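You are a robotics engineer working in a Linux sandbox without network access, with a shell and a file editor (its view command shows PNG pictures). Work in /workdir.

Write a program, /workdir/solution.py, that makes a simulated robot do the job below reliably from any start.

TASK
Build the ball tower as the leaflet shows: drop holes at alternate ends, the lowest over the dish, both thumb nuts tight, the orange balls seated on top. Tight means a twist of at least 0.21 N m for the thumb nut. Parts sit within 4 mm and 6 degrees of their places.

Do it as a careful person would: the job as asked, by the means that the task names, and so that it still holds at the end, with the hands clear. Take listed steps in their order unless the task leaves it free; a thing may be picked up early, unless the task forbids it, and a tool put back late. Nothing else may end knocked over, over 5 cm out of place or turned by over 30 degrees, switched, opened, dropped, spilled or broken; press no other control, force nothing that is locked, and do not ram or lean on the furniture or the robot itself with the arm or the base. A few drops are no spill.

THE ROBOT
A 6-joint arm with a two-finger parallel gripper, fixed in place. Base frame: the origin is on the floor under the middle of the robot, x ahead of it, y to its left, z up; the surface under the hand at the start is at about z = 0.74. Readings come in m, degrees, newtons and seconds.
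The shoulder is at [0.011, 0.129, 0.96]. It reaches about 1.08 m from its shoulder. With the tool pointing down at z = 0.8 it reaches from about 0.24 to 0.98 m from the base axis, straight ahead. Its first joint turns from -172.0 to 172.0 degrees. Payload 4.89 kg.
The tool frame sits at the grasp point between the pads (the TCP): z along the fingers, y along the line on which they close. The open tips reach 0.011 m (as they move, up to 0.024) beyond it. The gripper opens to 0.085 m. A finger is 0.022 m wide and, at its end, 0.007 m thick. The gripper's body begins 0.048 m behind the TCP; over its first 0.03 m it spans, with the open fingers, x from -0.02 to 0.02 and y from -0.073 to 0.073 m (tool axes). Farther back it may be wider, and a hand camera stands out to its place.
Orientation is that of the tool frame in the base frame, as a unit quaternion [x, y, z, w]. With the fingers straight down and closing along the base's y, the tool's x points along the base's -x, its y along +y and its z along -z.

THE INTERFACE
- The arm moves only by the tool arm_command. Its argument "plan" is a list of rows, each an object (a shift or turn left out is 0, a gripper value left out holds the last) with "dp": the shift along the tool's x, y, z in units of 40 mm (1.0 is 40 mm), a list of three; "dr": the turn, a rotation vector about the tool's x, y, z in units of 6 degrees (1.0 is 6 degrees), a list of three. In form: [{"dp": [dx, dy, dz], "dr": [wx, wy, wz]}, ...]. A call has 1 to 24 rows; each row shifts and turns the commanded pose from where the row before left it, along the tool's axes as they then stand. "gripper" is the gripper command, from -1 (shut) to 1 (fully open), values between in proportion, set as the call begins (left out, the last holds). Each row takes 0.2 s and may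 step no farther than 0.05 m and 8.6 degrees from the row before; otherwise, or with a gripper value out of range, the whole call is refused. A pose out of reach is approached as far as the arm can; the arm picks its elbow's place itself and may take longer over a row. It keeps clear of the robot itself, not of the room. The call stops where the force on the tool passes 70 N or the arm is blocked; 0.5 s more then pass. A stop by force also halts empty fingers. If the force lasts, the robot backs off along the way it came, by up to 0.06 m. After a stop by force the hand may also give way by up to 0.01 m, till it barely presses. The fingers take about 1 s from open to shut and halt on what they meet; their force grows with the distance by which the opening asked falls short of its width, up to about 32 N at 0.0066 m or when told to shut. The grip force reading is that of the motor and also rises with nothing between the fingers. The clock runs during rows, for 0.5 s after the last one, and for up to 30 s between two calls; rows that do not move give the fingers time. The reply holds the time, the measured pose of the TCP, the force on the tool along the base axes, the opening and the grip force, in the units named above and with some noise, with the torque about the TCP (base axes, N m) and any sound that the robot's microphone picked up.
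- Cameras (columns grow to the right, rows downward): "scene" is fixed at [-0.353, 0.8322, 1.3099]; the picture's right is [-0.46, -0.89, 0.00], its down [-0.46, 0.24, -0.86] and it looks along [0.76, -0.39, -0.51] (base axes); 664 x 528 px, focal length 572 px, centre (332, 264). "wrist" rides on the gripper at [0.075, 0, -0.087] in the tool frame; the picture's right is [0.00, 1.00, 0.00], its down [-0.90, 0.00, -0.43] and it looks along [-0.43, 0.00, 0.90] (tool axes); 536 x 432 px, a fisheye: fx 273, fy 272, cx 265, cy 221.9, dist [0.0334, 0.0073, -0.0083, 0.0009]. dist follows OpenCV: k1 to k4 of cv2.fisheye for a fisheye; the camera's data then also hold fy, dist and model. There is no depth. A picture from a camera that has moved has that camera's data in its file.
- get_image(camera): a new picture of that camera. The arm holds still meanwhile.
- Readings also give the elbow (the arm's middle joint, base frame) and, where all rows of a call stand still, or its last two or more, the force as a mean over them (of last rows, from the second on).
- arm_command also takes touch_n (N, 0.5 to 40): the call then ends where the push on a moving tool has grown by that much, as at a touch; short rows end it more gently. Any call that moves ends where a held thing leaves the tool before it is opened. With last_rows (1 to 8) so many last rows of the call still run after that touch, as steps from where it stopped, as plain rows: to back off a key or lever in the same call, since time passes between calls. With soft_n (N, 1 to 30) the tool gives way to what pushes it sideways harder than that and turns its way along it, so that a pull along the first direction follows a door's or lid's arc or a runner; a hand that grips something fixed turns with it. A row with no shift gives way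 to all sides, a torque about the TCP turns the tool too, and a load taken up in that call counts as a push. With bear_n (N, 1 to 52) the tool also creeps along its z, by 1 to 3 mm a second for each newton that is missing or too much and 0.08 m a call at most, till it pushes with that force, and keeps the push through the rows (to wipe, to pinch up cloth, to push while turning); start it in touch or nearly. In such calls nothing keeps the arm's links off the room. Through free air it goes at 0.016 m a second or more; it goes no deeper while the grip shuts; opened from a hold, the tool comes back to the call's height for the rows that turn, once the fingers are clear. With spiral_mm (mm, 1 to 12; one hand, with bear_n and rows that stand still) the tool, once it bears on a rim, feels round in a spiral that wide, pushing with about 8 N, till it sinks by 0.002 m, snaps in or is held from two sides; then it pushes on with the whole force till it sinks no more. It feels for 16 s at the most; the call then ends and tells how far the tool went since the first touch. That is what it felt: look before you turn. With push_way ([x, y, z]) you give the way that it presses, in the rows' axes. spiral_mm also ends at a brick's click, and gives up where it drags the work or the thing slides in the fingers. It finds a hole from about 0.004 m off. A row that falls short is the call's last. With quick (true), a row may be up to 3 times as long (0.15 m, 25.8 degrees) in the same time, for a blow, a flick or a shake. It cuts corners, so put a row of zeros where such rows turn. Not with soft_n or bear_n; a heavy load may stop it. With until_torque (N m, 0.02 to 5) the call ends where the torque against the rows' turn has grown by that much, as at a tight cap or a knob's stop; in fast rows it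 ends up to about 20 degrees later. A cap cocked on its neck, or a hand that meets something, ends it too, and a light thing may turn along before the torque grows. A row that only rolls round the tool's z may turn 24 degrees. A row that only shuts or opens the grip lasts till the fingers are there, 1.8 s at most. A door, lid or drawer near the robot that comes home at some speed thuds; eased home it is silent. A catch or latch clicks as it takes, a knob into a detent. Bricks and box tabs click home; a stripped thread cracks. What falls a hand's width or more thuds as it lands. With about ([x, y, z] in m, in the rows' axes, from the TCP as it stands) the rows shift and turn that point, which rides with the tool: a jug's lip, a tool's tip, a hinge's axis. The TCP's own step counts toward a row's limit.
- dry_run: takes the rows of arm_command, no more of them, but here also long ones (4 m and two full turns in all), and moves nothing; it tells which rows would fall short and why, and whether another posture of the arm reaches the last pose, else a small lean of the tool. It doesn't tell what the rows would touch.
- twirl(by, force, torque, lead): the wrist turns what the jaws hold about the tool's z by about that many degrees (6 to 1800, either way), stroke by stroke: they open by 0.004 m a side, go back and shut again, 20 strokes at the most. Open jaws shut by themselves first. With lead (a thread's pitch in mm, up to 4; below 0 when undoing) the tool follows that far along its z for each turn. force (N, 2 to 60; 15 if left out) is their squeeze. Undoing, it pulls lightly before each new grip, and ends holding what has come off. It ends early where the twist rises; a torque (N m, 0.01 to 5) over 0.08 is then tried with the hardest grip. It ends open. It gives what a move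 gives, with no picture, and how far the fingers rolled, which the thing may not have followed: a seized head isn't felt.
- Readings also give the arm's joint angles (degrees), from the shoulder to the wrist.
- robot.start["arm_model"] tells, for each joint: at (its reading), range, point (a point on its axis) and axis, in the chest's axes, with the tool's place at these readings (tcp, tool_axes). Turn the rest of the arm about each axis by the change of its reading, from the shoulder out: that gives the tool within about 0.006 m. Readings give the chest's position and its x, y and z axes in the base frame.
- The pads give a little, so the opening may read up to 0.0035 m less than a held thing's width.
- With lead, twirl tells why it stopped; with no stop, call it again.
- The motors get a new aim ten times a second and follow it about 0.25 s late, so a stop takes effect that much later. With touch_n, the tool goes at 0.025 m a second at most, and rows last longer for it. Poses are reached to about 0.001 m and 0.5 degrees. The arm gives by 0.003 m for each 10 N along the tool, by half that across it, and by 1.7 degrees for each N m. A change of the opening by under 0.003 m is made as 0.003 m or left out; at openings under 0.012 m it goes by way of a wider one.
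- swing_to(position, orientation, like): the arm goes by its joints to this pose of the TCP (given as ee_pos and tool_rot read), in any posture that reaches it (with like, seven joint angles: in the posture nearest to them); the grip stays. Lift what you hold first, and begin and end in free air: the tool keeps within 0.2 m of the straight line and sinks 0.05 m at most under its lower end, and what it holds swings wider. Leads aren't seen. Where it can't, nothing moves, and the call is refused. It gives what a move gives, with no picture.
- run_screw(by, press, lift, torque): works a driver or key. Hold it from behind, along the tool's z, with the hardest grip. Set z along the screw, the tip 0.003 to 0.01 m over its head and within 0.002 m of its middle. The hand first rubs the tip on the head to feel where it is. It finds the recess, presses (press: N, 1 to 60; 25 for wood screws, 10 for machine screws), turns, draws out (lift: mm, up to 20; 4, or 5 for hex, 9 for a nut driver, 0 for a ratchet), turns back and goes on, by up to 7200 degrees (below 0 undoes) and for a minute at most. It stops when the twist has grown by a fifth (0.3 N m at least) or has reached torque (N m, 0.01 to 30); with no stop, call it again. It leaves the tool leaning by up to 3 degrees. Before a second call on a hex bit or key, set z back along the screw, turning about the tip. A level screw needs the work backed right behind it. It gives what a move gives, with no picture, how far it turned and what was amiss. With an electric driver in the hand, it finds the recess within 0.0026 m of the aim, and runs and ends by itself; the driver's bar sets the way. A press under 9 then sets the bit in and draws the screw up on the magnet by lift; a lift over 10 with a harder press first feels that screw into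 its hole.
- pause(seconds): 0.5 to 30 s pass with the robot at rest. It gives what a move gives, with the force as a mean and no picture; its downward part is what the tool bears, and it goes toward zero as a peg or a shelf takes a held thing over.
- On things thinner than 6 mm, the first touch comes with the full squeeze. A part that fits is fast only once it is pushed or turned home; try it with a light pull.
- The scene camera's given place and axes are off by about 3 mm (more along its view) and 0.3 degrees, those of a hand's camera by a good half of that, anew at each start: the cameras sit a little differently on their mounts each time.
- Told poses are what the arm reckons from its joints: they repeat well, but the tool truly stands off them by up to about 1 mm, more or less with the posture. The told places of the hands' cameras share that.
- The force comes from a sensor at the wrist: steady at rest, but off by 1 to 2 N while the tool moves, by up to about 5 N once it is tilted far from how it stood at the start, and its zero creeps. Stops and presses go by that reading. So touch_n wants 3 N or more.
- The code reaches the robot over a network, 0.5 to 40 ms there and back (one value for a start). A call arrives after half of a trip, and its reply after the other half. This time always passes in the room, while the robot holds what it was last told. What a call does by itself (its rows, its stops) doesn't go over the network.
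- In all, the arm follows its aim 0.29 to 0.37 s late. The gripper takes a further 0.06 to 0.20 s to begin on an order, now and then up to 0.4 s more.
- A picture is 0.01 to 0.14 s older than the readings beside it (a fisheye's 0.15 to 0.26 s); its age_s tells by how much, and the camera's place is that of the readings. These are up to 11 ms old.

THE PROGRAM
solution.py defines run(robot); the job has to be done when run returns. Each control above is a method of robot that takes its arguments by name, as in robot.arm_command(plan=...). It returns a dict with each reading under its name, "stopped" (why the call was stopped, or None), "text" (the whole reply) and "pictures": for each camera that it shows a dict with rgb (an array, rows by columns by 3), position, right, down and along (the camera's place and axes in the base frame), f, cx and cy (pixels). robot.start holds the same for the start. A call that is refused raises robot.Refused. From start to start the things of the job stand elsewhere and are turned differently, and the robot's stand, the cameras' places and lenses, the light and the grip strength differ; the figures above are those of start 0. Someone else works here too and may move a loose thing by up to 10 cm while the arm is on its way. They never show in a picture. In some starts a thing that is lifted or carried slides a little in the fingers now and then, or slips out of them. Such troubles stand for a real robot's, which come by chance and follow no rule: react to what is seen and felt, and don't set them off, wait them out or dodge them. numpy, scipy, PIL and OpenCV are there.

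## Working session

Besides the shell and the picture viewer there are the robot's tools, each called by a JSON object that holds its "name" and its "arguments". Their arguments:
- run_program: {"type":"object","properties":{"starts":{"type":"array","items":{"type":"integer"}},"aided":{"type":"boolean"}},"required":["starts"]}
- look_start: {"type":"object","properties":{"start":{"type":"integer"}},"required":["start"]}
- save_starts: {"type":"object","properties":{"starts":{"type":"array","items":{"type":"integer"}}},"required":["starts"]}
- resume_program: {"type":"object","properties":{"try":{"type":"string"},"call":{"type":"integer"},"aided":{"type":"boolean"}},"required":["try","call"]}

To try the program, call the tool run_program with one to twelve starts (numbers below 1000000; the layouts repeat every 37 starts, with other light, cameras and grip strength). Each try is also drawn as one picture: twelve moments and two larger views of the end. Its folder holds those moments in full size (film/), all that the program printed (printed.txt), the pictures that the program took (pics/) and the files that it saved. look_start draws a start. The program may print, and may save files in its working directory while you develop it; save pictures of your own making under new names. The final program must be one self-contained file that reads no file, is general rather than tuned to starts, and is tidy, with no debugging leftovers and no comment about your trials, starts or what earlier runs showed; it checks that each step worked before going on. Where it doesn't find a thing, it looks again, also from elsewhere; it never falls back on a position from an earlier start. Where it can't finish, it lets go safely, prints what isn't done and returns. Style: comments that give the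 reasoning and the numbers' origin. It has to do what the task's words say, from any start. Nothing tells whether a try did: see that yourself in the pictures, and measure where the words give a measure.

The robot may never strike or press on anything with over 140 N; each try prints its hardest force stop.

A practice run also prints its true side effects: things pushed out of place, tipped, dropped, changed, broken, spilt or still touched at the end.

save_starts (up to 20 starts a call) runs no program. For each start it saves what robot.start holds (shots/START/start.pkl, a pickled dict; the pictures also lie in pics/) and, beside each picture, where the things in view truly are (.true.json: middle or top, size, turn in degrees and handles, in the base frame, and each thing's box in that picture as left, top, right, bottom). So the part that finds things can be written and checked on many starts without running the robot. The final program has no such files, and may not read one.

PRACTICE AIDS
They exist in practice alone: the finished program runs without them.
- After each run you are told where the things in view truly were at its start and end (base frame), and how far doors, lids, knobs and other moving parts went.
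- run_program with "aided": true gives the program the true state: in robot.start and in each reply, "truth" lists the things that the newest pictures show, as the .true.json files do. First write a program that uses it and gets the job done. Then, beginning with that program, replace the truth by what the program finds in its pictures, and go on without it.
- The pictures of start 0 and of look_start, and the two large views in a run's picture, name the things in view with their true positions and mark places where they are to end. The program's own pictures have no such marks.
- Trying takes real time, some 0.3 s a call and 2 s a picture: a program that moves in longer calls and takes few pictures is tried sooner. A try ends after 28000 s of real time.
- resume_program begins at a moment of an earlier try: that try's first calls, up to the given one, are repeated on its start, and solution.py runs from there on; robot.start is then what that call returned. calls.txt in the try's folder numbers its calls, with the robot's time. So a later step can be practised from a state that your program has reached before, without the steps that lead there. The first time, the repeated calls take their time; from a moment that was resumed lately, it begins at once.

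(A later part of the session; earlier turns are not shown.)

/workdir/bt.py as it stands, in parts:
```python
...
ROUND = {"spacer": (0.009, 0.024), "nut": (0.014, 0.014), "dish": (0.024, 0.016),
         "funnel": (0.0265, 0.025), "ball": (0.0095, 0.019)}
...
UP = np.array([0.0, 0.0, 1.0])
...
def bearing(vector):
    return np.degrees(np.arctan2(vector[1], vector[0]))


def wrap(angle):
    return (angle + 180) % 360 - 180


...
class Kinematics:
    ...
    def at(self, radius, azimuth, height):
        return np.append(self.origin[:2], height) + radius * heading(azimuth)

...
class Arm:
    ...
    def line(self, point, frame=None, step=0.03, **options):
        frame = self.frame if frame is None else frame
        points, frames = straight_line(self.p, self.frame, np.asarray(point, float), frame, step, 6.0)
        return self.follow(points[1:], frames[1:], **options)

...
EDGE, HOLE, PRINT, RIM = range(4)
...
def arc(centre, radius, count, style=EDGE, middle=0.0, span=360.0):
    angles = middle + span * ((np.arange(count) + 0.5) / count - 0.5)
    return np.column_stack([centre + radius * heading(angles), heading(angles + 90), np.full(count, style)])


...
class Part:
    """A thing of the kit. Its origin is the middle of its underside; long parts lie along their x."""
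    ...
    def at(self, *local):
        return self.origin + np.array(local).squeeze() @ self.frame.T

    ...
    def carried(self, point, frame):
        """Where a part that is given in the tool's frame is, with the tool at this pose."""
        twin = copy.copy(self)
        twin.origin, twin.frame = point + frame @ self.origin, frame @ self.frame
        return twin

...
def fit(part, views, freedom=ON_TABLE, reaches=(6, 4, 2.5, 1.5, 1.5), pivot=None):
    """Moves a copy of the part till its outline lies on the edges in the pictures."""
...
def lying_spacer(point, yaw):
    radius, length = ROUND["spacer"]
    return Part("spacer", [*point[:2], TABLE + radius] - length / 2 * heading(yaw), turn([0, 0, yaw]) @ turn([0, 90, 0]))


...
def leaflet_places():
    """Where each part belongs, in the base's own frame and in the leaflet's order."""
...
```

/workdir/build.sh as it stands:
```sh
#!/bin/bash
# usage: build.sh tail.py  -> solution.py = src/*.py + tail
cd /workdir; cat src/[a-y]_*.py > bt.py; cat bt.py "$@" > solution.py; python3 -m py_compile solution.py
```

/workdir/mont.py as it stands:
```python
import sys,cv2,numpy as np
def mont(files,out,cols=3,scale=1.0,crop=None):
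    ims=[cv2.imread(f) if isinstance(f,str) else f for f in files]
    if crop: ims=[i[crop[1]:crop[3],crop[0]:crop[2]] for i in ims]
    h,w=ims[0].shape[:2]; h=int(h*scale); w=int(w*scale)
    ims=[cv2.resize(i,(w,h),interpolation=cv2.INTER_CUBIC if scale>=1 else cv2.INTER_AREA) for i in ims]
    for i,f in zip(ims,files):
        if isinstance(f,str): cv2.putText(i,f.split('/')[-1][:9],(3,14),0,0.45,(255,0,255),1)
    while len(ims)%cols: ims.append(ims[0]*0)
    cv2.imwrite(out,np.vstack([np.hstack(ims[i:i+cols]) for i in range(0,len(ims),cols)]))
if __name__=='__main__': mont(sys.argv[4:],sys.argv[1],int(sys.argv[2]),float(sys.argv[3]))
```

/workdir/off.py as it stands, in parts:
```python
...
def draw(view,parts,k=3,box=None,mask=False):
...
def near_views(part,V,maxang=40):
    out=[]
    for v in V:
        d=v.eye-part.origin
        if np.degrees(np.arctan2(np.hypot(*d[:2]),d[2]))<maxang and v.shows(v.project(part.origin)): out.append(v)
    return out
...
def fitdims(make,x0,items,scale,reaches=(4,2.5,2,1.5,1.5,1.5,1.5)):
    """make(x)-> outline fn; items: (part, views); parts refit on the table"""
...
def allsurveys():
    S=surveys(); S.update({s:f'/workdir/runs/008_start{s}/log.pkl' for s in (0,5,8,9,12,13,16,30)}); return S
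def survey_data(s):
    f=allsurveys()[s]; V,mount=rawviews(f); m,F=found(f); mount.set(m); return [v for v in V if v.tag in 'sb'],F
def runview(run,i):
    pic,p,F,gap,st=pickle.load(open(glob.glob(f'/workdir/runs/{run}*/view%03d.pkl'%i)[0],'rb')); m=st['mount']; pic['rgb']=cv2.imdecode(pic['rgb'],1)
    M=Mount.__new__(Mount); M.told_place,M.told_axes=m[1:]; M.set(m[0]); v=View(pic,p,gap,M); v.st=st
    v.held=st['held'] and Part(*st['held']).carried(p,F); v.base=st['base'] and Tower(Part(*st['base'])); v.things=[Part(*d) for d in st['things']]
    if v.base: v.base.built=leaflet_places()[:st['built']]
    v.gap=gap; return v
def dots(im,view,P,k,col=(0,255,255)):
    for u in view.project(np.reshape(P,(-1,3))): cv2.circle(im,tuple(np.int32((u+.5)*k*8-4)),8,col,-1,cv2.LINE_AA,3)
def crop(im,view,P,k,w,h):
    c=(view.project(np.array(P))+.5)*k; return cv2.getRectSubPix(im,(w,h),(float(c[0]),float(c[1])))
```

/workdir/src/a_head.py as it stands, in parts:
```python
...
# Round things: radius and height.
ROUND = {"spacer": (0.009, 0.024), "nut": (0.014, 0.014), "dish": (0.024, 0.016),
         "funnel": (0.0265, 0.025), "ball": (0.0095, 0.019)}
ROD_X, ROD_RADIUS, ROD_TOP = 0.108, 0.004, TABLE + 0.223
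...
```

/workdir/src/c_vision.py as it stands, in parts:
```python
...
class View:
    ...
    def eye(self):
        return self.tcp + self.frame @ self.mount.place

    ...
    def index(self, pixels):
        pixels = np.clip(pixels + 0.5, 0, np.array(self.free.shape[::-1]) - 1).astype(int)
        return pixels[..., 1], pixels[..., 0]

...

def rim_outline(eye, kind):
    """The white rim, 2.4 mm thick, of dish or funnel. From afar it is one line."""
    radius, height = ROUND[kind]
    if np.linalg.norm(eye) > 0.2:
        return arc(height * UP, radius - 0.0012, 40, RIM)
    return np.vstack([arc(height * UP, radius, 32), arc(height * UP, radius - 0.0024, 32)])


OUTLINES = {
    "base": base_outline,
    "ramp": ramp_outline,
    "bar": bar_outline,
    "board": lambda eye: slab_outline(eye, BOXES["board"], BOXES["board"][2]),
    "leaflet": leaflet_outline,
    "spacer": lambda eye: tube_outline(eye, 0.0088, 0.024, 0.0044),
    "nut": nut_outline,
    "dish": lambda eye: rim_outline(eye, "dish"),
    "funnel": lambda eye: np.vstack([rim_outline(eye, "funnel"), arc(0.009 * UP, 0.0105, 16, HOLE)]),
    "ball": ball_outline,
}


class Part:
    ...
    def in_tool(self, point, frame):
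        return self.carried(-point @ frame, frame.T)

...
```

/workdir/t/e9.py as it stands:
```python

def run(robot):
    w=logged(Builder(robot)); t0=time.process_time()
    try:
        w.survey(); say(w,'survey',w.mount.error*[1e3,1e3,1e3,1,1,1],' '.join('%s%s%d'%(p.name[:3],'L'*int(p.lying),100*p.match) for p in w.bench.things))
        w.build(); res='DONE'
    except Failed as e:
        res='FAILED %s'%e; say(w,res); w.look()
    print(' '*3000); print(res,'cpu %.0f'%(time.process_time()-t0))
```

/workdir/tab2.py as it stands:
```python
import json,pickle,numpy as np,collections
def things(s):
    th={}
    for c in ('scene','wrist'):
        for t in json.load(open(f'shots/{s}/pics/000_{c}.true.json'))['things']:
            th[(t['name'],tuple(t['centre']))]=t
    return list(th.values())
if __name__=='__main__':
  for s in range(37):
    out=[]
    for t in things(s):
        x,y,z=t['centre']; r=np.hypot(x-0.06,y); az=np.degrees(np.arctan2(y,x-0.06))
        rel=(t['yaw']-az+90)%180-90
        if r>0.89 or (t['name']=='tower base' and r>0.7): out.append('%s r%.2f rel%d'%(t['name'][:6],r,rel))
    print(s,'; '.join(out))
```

View /workdir/v/a.png

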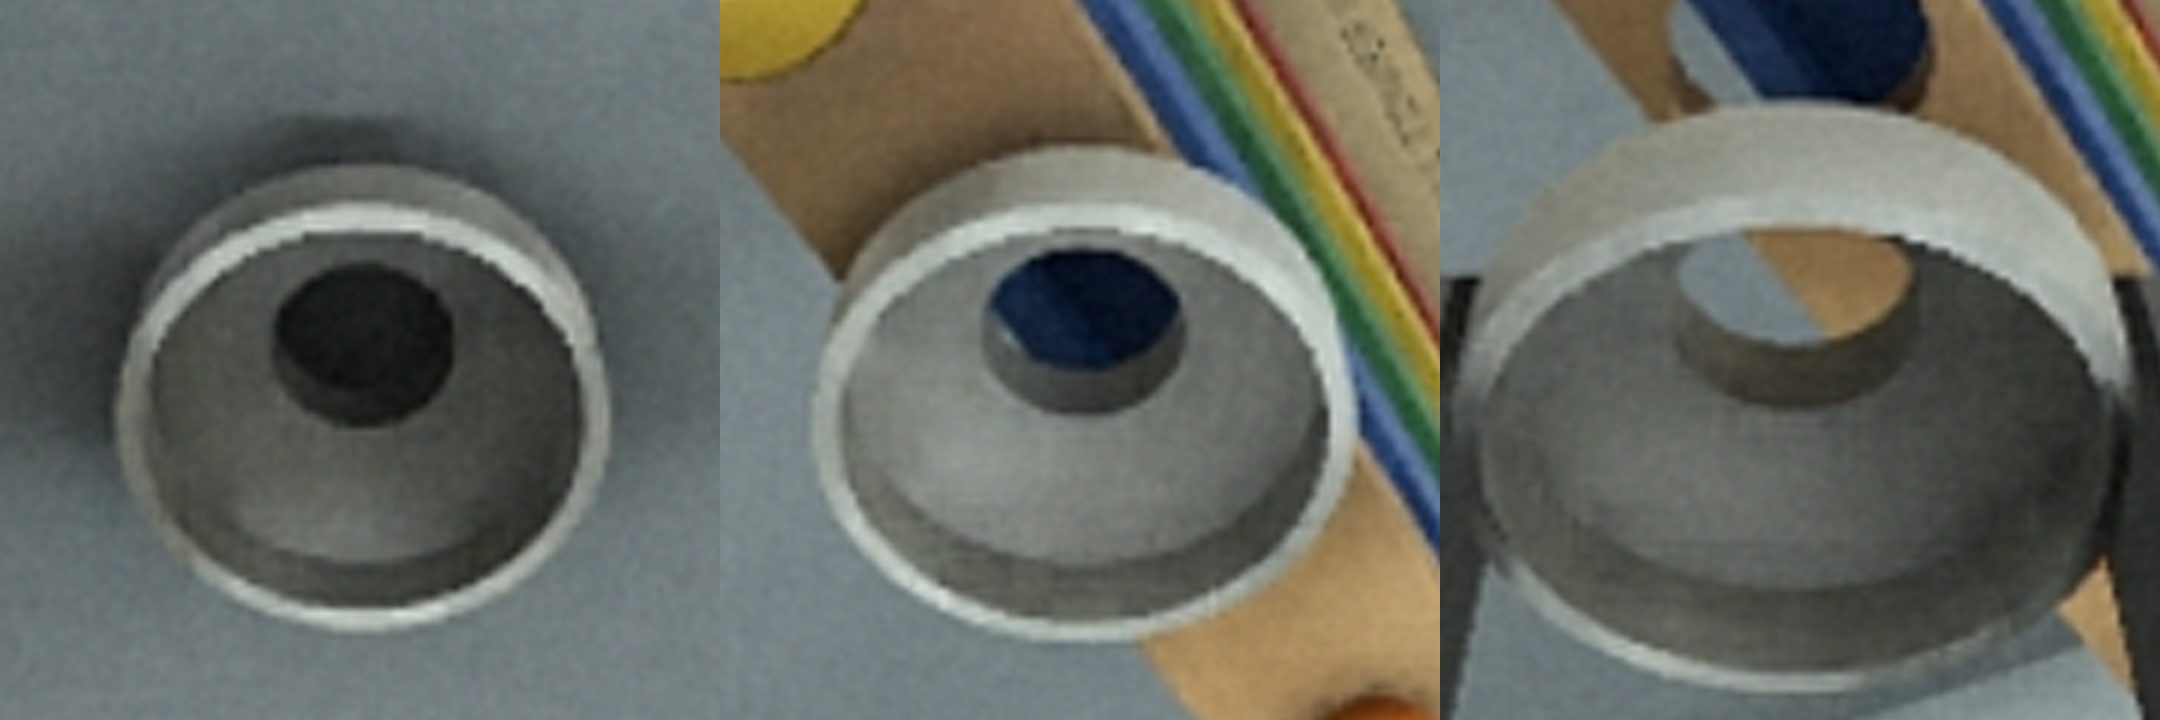

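```bash
cd /workdir; python3 - <<'P'
from off import *
items=[]
def base_views(run,n,ref):
    V=[runview(run,i) for i in range(n)]
    for v in V: v.mount=ref.mount
    return V
ref=runview('033_start12',114); f=[p for p in ref.things if p.kind=='funnel'][0]
items.append((f,[ref]+near_views(f,base_views('033_start12',17,ref),45)))
ref=runview('030_start39',18); f=[p for p in ref.things if p.kind=='funnel'][0]
items.append((f,[ref]+near_views(f,survey_data(39)[0],45)))
for s in (0,5,8,9,13,16,30,38,40,41):
    V,F=survey_data(s); f=[p for p in F if p.kind=='funnel'][0]; items.append((f,near_views(f,V,45)))
print([len(w) for _,w in items])
def make(x):
    def o(eye):
        if np.linalg.norm(eye)>0.2: return np.vstack([arc(x[2]*UP,x[0]-x[1]/2,40,RIM),arc(x[4]*UP,x[3],16,HOLE)])
        return np.vstack([arc(x[2]*UP,x[0],96),arc(x[2]*UP,x[0]-x[1],96),arc(x[4]*UP,x[3],48,HOLE)])
    return o
for x0 in ([.0265,.0024,.025,.0105,.009],[.025,.0024,.03,.0105,.008]):
    x,parts,m=fitdims(make,x0,items,np.full(5,.003)); print(x*1000,m)
ims=[]
for k in (0,1):
    v=items[k][1][0]; p=Part('tmp',parts[k].origin); im=draw(v,[p],k=6); dots(im,v,p.at(arc(0*UP,x[3],24)[:,:3]),6); ims.append(crop(im,v,p.centre,6,720,720))
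mont(ims,'v/a.png',2)
P
```

```text
[14, 8, 6, 6, 8, 7, 7, 7, 11, 9, 11, 10]Traceback (most recent call last):
  File "<stdin>", line 20, in <module>
  File "/workdir/off.py", line 53, in fitdims
    p0=px(x,p); cols=[px(x+1e-3*scale*d,p) for d in np.eye(n)]+[px(x,p.moved(1e-3*w)) for w in ON_TABLE]
                                                                     ~~~~~~~^^^^^^^^
  File "/workdir/bt.py", line 552, in moved
    pivot = self.centre if pivot is None else pivot
            ^^^^^^^^^^^
  File "/workdir/bt.py", line 575, in centre
    return self.at(0, 0, self.height / 2)
                         ^^^^^^^^^^^
  File "/workdir/bt.py", line 571, in height
    return (BOXES.get(self.kind) or ROUND[self.kind])[-1]
                                    ~~~~~^^^^^^^^^^^
KeyError: 'tmp'
```

View /workdir/v/a.png

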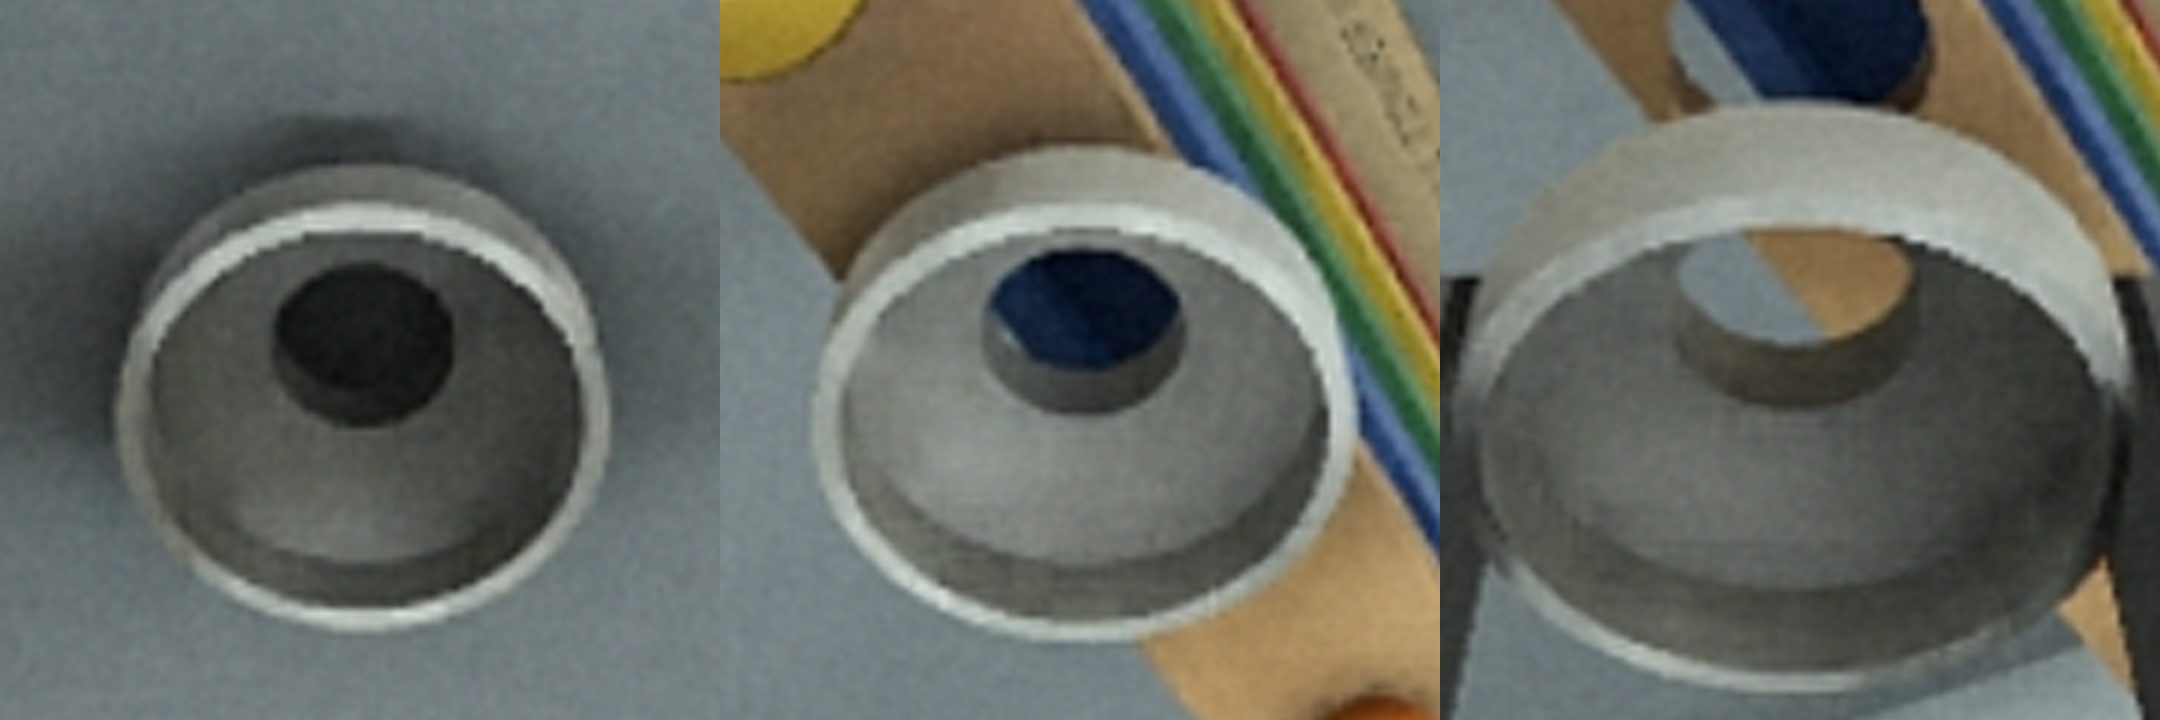

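```bash
cd /workdir; cat > /tmp/f1.py <<'P'
import sys; sys.path.insert(0,'/workdir')
from off import *
ROUND['tmp']=(.026,.025)
items=[]
def base_views(run,n,ref):
    V=[runview(run,i) for i in range(n)]
    for v in V: v.mount=ref.mount
    return V
ref=runview('033_start12',114); f=[p for p in ref.things if p.kind=='funnel'][0]
items.append((f,[ref]+near_views(f,base_views('033_start12',17,ref),45)))
ref=runview('030_start39',18); f=[p for p in ref.things if p.kind=='funnel'][0]
items.append((f,[ref]+near_views(f,survey_data(39)[0],45)))
for s in (0,5,8,9,13,16,30,38,40,41):
    V,F=survey_data(s); f=[p for p in F if p.kind=='funnel'][0]; items.append((f,near_views(f,V,45)))
def make(x):
    def o(eye):
        if np.linalg.norm(eye)>0.2: return np.vstack([arc(x[2]*UP,x[0]-x[1]/2,40,RIM),arc(x[4]*UP,x[3],16,HOLE)])
        return np.vstack([arc(x[2]*UP,x[0],96),arc(x[2]*UP,x[0]-x[1],96),arc(x[4]*UP,x[3],48,HOLE)])
    return o
for x0 in ([.0265,.0024,.025,.0105,.009],[.025,.0024,.028,.0105,.008]):
    x,parts,m=fitdims(make,x0,items,np.full(5,.003)); print(x*1000,m)
ims=[]
for k in (0,1):
    v=items[k][1][0]; p=Part('tmp',parts[k].origin); im=draw(v,[p],k=6); dots(im,v,p.at(arc(0*UP,x[3],24)[:,:3]),6); ims.append(crop(im,v,p.centre,6,600,600))
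mont(ims,'v/a.png',2)
P
python3 /tmp/f1.py
```

```text
[26.02  2.6  28.32 10.52  9.11] [0.85 0.89 0.81 0.91 0.89 0.88 0.89 0.89 0.91 0.91 0.8  0.92]
[26.02  2.6  28.33 10.52  9.11] [0.84 0.89 0.81 0.91 0.89 0.88 0.89 0.89 0.91 0.91 0.8  0.92]
```

View /workdir/v/a.png

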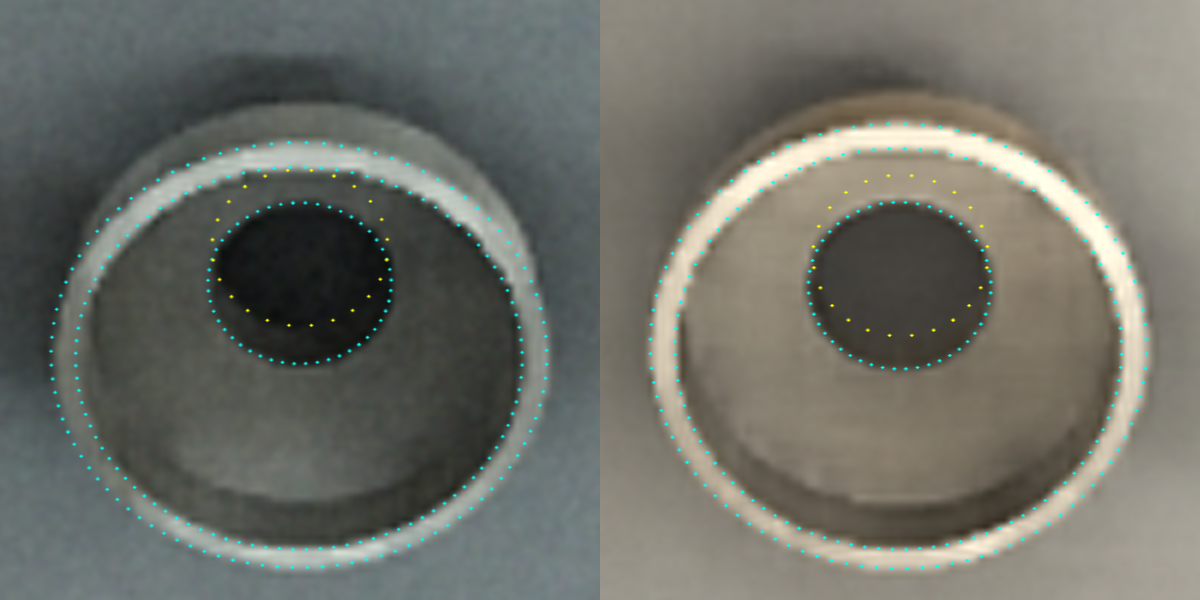

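```bash
cd /workdir; cat > /tmp/f2.py <<'P'
import sys; sys.path.insert(0,'/workdir')
from off import *
ROUND['tmp']=(.026,.025)
def make(x):
    def o(eye):
        return np.vstack([arc(x[1]*UP,x[0]-.0013,80,RIM),arc(x[3]*UP,x[2],32,HOLE)])
    return o
def make2(x):
    return lambda eye: arc(x[1]*UP,x[0]-.0013,80,RIM)
for s in sorted(allsurveys(),key=lambda s:s%37):
    V,F=survey_data(s); f=[p for p in F if p.kind=='funnel'][0]; d=[p for p in F if p.kind=='dish'][0]
    x,parts,m=fitdims(make,[.026,.028,.0105,.009],[(f,near_views(f,V,50))],np.full(4,.005))
    y,parts,m2=fitdims(make2,[.024,.016],[(d,near_views(d,V,50))],np.full(2,.005))
    print(s,s%37,x*1000,m,'dish',y*1000,m2)
P
python3 /tmp/f2.py; grep -o "take funnel.\{0,80\}" runs/03[02]*/printed.txt
```

```text
0 0 [26.02 27.99 10.    9.33] [0.82] dish [23.53 15.73] [0.93]
38 1 [26.04 28.8  10.5   9.13] [0.91] dish [23.48 17.45] [0.93]
39 2 [26.02 28.64 10.31  9.62] [0.88] dish [23.45 16.71] [0.96]
40 3 [26.08 27.84 10.31  8.65] [0.81] dish [23.54 15.6 ] [0.82]
41 4 [26.04 28.52 10.64  8.95] [0.92] dish [23.56 16.66] [0.94]
5 5 [26.01 28.67 10.38  9.4 ] [0.87] dish [23.49 16.79] [0.94]
43 6 [26.   28.31 10.15  9.08] [0.9] dish [23.42 16.88] [0.94]
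44 7 [26.05 28.21 10.03  9.43] [0.89] dish [23.5  16.23] [0.95]
8 8 [26.09 28.27 10.37  9.52] [0.89] dish [23.48 16.49] [0.89]
9 9 [25.99 28.63 10.32  9.78] [0.86] dish [23.43 16.79] [0.94]
47 10 [26.35 26.78 10.19  8.4 ] [0.84] dish [24.17 13.12] [0.8]
48 11 [25.97 28.98 10.07  9.49] [0.84] dish [23.27 17.48] [0.91]
12 12 [25.99 28.1  10.59  8.77] [0.93] dish [23.48 16.07] [0.95]
13 13 [25.99 28.81 10.58  9.39] [0.91] dish [23.49 16.98] [0.9]
52 15 [26.09 27.85 10.03  8.95] [0.83] dish [23.58 16.25] [0.88]
16 16 [26.06 28.44 10.32  9.11] [0.9] dish [23.37 16.78] [0.93]
57 20 [25.95 28.75 10.12  9.59] [0.86] dish [23.48 16.83] [0.95]
58 21 [26.06 28.39 10.4   9.15] [0.9] dish [23.5  16.53] [0.92]
59 22 [25.95 29.15 10.19  9.82] [0.86] dish [23.46 16.73] [0.93]
60 23 [26.   28.37 10.43  8.61] [0.87] dish [23.4  16.31] [0.92]
61 24 [25.99 28.35 10.49  9.02] [0.83] dish [23.41 17.19] [0.95]
30 30 [26.04 28.18 10.43  9.22] [0.88] dish [23.48 16.89] [0.94]
```

```bash
cd /workdir; cat > /tmp/f3.py <<'P'
import sys; sys.path.insert(0,'/workdir')
from off import *
ims=[]
for r,i in (('033_start12',19),('033_start12',20),('033_start16',19),('033_start9',17),('033_start9',18),('033_start9',20)):
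    v=runview(r,i); f=v.held or [p for p in v.things if p.kind=='dish'] or leaflet_places()[0].carried(v.base.origin,v.base.frame)
    if isinstance(f,list): f=f[0]
    g=fit(f,[v]); k=5; im=draw(v,[g],k=k); ims.append(crop(im,v,f.centre,k,600,600)); print(g.match)
mont(ims,'v/a.png',3)
P
python3 /tmp/f3.py
```

```text
0.49128961913823543
0.3787984907912431
0.5209604848116075
0.5467629370823641
0.39907184796667633
0.721436645040021
```

View /workdir/v/a.png

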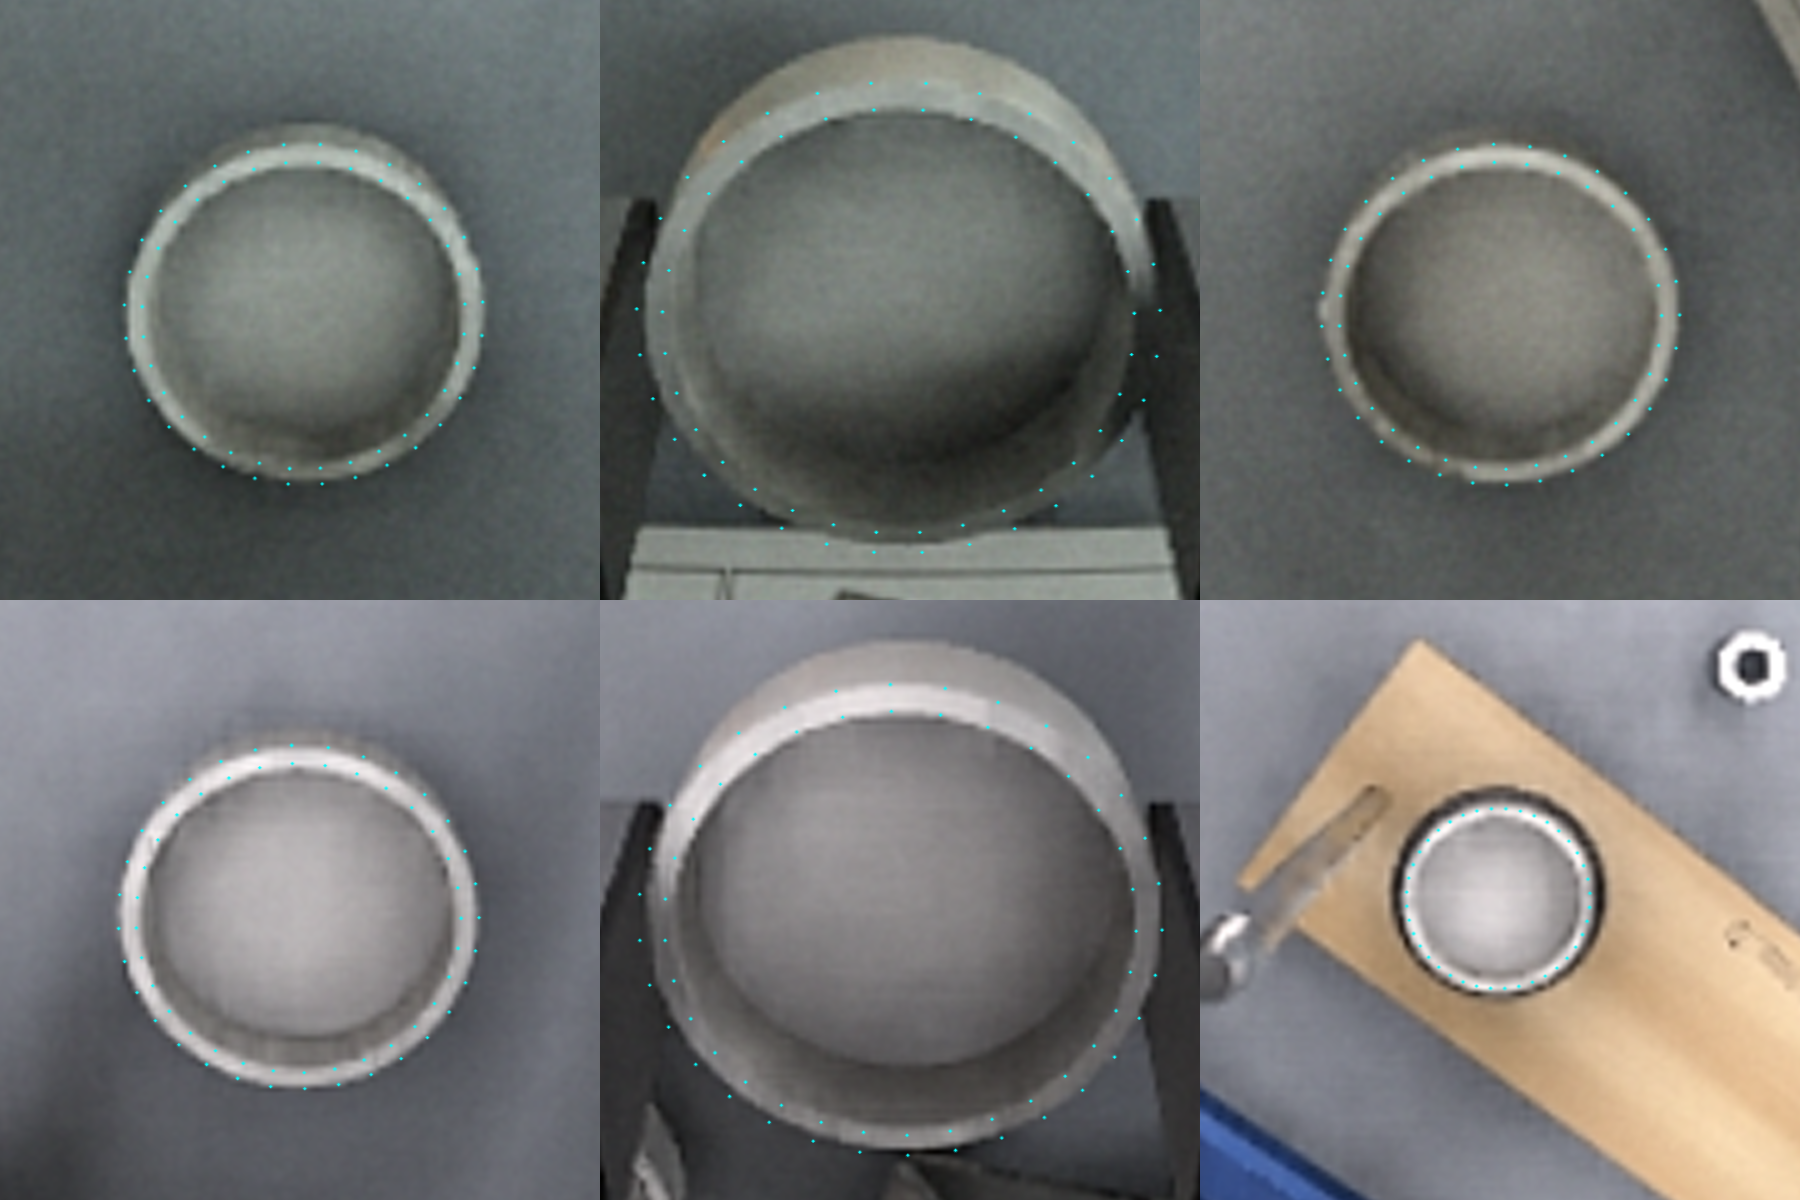

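```bash
cd /workdir; python3 - <<'P'
import re
p='src/a_head.py'; s=open(p).read()
s=s.replace('"dish": (0.024, 0.016),\n         "funnel": (0.0265, 0.025)','"dish": (0.0235, 0.016),\n         "funnel": (0.026, 0.028)')
open(p,'w').write(s)
p='src/c_vision.py'; s=open(p).read()
old=s[s.index('def rim_outline'):s.index('OUTLINES = {')]
new='''def rim_outline(eye, kind):
    """The white rim, 2.6 mm thick, of dish or funnel. From afar it is one line."""
    radius, height = ROUND[kind]
    if np.linalg.norm(eye) > 0.2:
        return arc(height * UP, radius - 0.0013, 40, RIM)
    return np.vstack([arc(height * UP, radius, 32), arc(height * UP, radius - 0.0026, 32)])


def funnel_outline(eye):
    """The rim, and both ends of the spout's bore as far as the eye can look in."""
    def seen_through(rows, radius, height):
        crossing = rows[:, :3] + (eye - rows[:, :3]) * (height - rows[:, 2:3]) / (eye[2] - rows[:, 2:3])
        return rows[np.hypot(*crossing.T[:2]) < radius - 0.001]

    (radius, height), bore, throat = ROUND["funnel"], 0.0104, 0.009
    spout = arc(throat * UP, bore, 24)
    if np.linalg.norm(eye) < 0.2:
        spout = np.vstack([spout, seen_through(arc(0 * UP, bore, 32), bore, throat)])
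    return np.vstack([rim_outline(eye, "funnel"), seen_through(spout, radius - 0.0026, height)])


'''
s=s.replace(old,new).replace('''"funnel": lambda eye: np.vstack([rim_outline(eye, "funnel"), arc(0.009 * UP, 0.0105, 16, HOLE)]),''','"funnel": funnel_outline,')
open(p,'w').write(s)
P
./build.sh t/dev.py t/e9.py; cat > /tmp/f3.py <<'P'
import sys; sys.path.insert(0,'/workdir')
from off import *
ims=[]
def heldfit(v,rest):
    pads=v.tcp+0.015*v.frame[:,2]; sc=np.diag([0.005,0.001,0.0015,1.0,3.0,0.5]); fr=np.hstack([sc[:,:3]@v.frame.T,sc[:,3:]@v.frame.T])
    return fit(rest,[v],fr,pivot=pads)
for r,I in (('033_start12',(114,115,116,117,118,119)),('032_start39',(0,1,2,3)),('030_start39',(19,21))):
  for i in I:
    v=runview(r,i); f=v.held or [p for p in v.things if p.kind=='funnel'] or leaflet_places()[-1].carried(v.base.origin,v.base.frame)
    if isinstance(f,list): f=f[0]
    g=heldfit(v,f) if v.held else fit(f,[v]); k=4; im=draw(v,[g],k=k); ims.append(crop(im,v,f.centre,k,480,480)); h=g.in_tool(v.tcp,v.frame)
    print(r,i,round(g.match,2),(g.origin-f.origin)*1000,h.origin*1000,np.degrees(h.frame[:2,2]))
mont(ims,'v/a.png',4)
P
python3 /tmp/f3.py
```

```text
033_start12 114 0.79 [0.02 0.61 0.  ] [ 6.01  0.68 93.85] [-5.57 -0.16]
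033_start12 115 0.7 [-0.64 -0.43  0.06] [ 2.57  0.16 34.07] [-5.68  0.17]
033_start12 116 0.63 [ 0.34 -0.35 -0.92] [ 1.59  0.22 34.96] [-8.55 -0.07]
033_start12 117 0.73 [-2.73 -1.   -0.46] [ 2.97  0.04 33.94] [-7.9   0.29]
033_start12 118 0.58 [-2.24 -0.39 -0.59] [ 3.34  0.42 33.26] [-12.1    0.58]
033_start12 119 0.85 [-0.85  0.27  0.  ] [12.08  0.09 76.97] [-9.93 -0.  ]
032_start39 0 0.76 [-0.39 -0.01  0.  ] [ 1.08  0.16 93.59] [-0.44 -0.09]
032_start39 1 0.68 [-1.25 -0.88  0.04] [ 1.73  0.65 32.27] [0.59 0.34]
032_start39 2 0.63 [-0.48 -0.32 -1.87] [ 0.67  0.65 33.34] [-2.38  0.4 ]
032_start39 3 0.84 [-0.56 -0.11  0.  ] [ 2.13  0.29 76.6 ] [-0.17  0.4 ]
030_start39 19 0.68 [-1.15 -0.6   0.12] [ 1.43  0.7  32.89] [0.33 0.28]
030_start39 21 0.32 [0.57 0.38 0.  ] [-1.19  1.25 84.21] [0.09 0.05]
```

View /workdir/v/a.png

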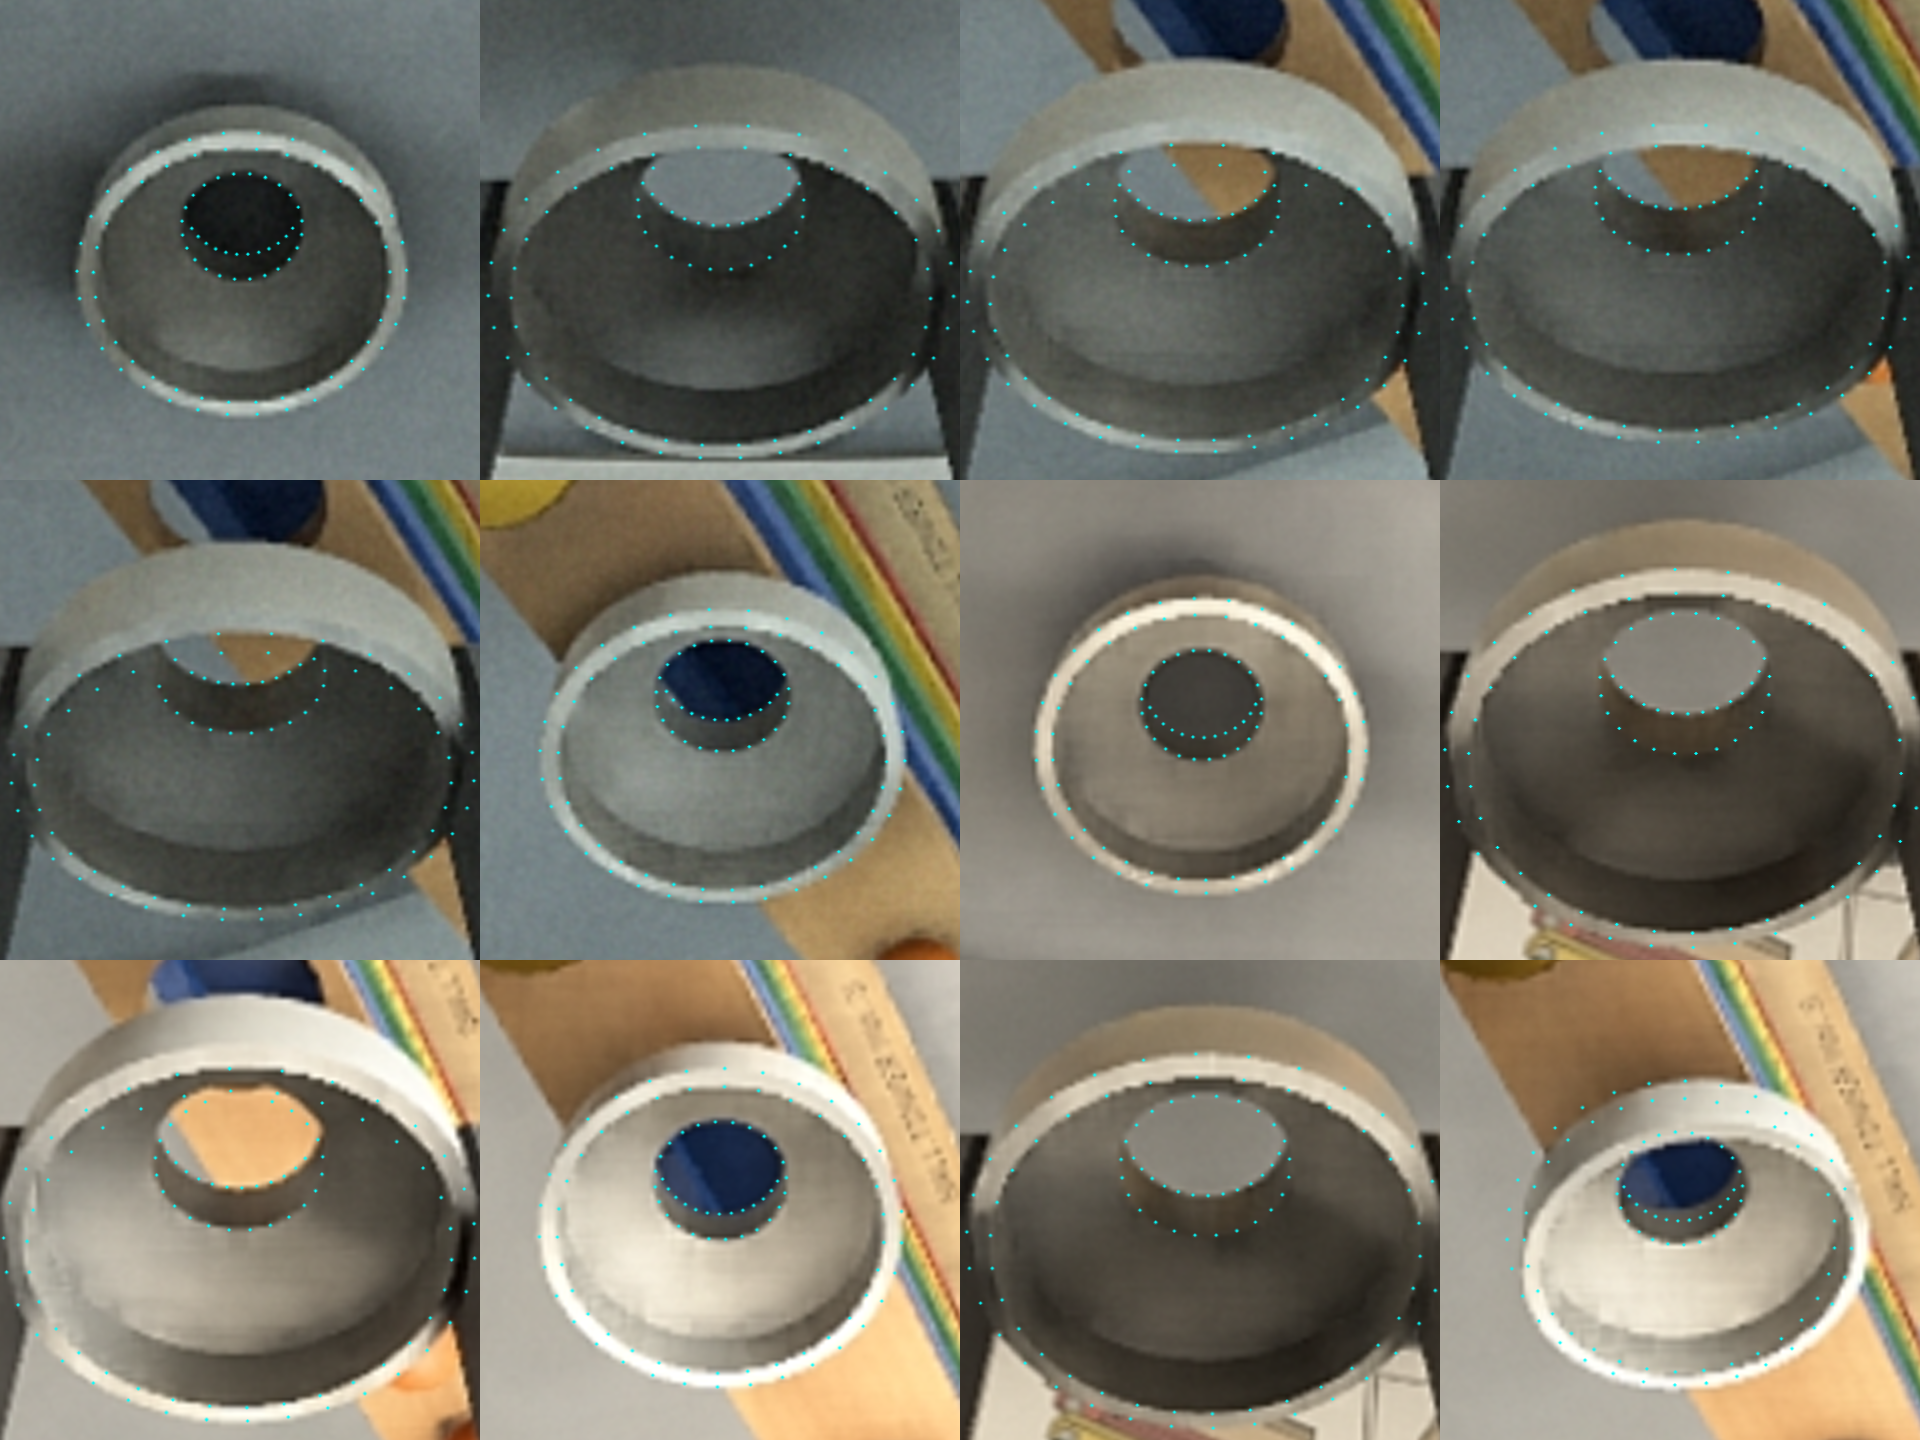

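```bash
cd /workdir; python3 - <<'P'
p='src/c_vision.py'; s=open(p).read()
s=s.replace('''    return np.vstack([arc(height * UP, radius, 32), arc(height * UP, radius - 0.0026, 32)])''','''    outer = arc(height * UP, radius, 32, HOLE) * [1, 1, 1, -1, -1, -1, 1]
    return np.vstack([outer, arc(height * UP, radius - 0.0026, 32, HOLE)])''')
open(p,'w').write(s)
P
./build.sh t/dev.py t/e9.py; python3 /tmp/f3.py; python3 - <<'P'
from off import *
ims=[]
for i in (71,79,95,111):
    v=runview('033_start16',i); f=[p for p in v.things if p.lying][0]
    for g in (f,lying_spacer(f.centre,bearing(f.frame[:,2])+180)):
        h=fit(g,[v],reaches=(8,5,3,2,1.5,1.5)); print(i,h.match,(h.centre-f.centre)*1000,wrap(bearing(h.frame[:,2])-bearing(g.frame[:,2])))
    k=6; ims.append(crop(draw(v,[],k=k),v,f.centre,k,480,480)); ims.append(crop(draw(v,[h],k=k),v,f.centre,k,480,480))
mont(ims,'v/a.png',4)
P
```

```text
033_start12 114 0.78 [0.03 0.61 0.  ] [ 6.01  0.68 93.85] [-5.57 -0.16]
033_start12 115 0.67 [-0.62 -0.35 -0.02] [ 2.5   0.2  34.15] [-5.67  0.13]
033_start12 116 0.7 [-0.67 -0.63 -0.18] [ 2.52  0.2  34.09] [-5.65  0.05]
033_start12 117 0.66 [-2.83 -0.96 -0.37] [ 3.04  0.1  33.84] [-7.84  0.41]
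033_start12 118 0.66 [-2.33 -0.69 -0.8 ] [ 3.53  0.15 33.44] [-9.32  0.19]
033_start12 119 0.84 [-0.85  0.28  0.  ] [12.08  0.1  76.97] [-9.93 -0.  ]
032_start39 0 0.76 [-0.39 -0.02  0.  ] [ 1.09  0.16 93.59] [-0.44 -0.09]
032_start39 1 0.61 [-1.32 -1.01  0.18] [ 1.87  0.64 32.14] [0.56 0.39]
032_start39 2 0.71 [-1.44 -0.87 -0.75] [ 1.79  0.65 32.23] [0.61 0.43]
032_start39 3 0.8 [-0.6 -0.1  0. ] [ 2.16  0.32 76.6 ] [-0.17  0.4 ]
030_start39 19 0.6 [-1.19 -0.66  0.21] [ 1.5   0.7  32.79] [0.3  0.26]
030_start39 21 0.3 [0.88 1.31 0.  ] [-1.93  1.9  84.21] [0.09 0.05]
71 0.42295752636498685 [-0.28  0.05  0.  ] 0.4320039875448174
71 0.41043800111881534 [-0.26  0.05  0.  ] 0.3877119387452126
79 0.4259752859398432 [0.24 0.38 0.  ] 3.386879024547511
79 0.42249719138821173 [0.32 0.34 0.  ] 3.016069121536418
95 0.3177374658848274 [-0.73 -0.21  0.  ] 1.3813380062740066
95 0.32438103344375246 [-0.72 -0.16  0.  ] 1.1302739346281783
111 0.3386213159728241 [0.08 0.48 0.  ] 1.6275460547681178
111 0.34354198490063437 [0.01 0.48 0.  ] 1.8120694686488434
```

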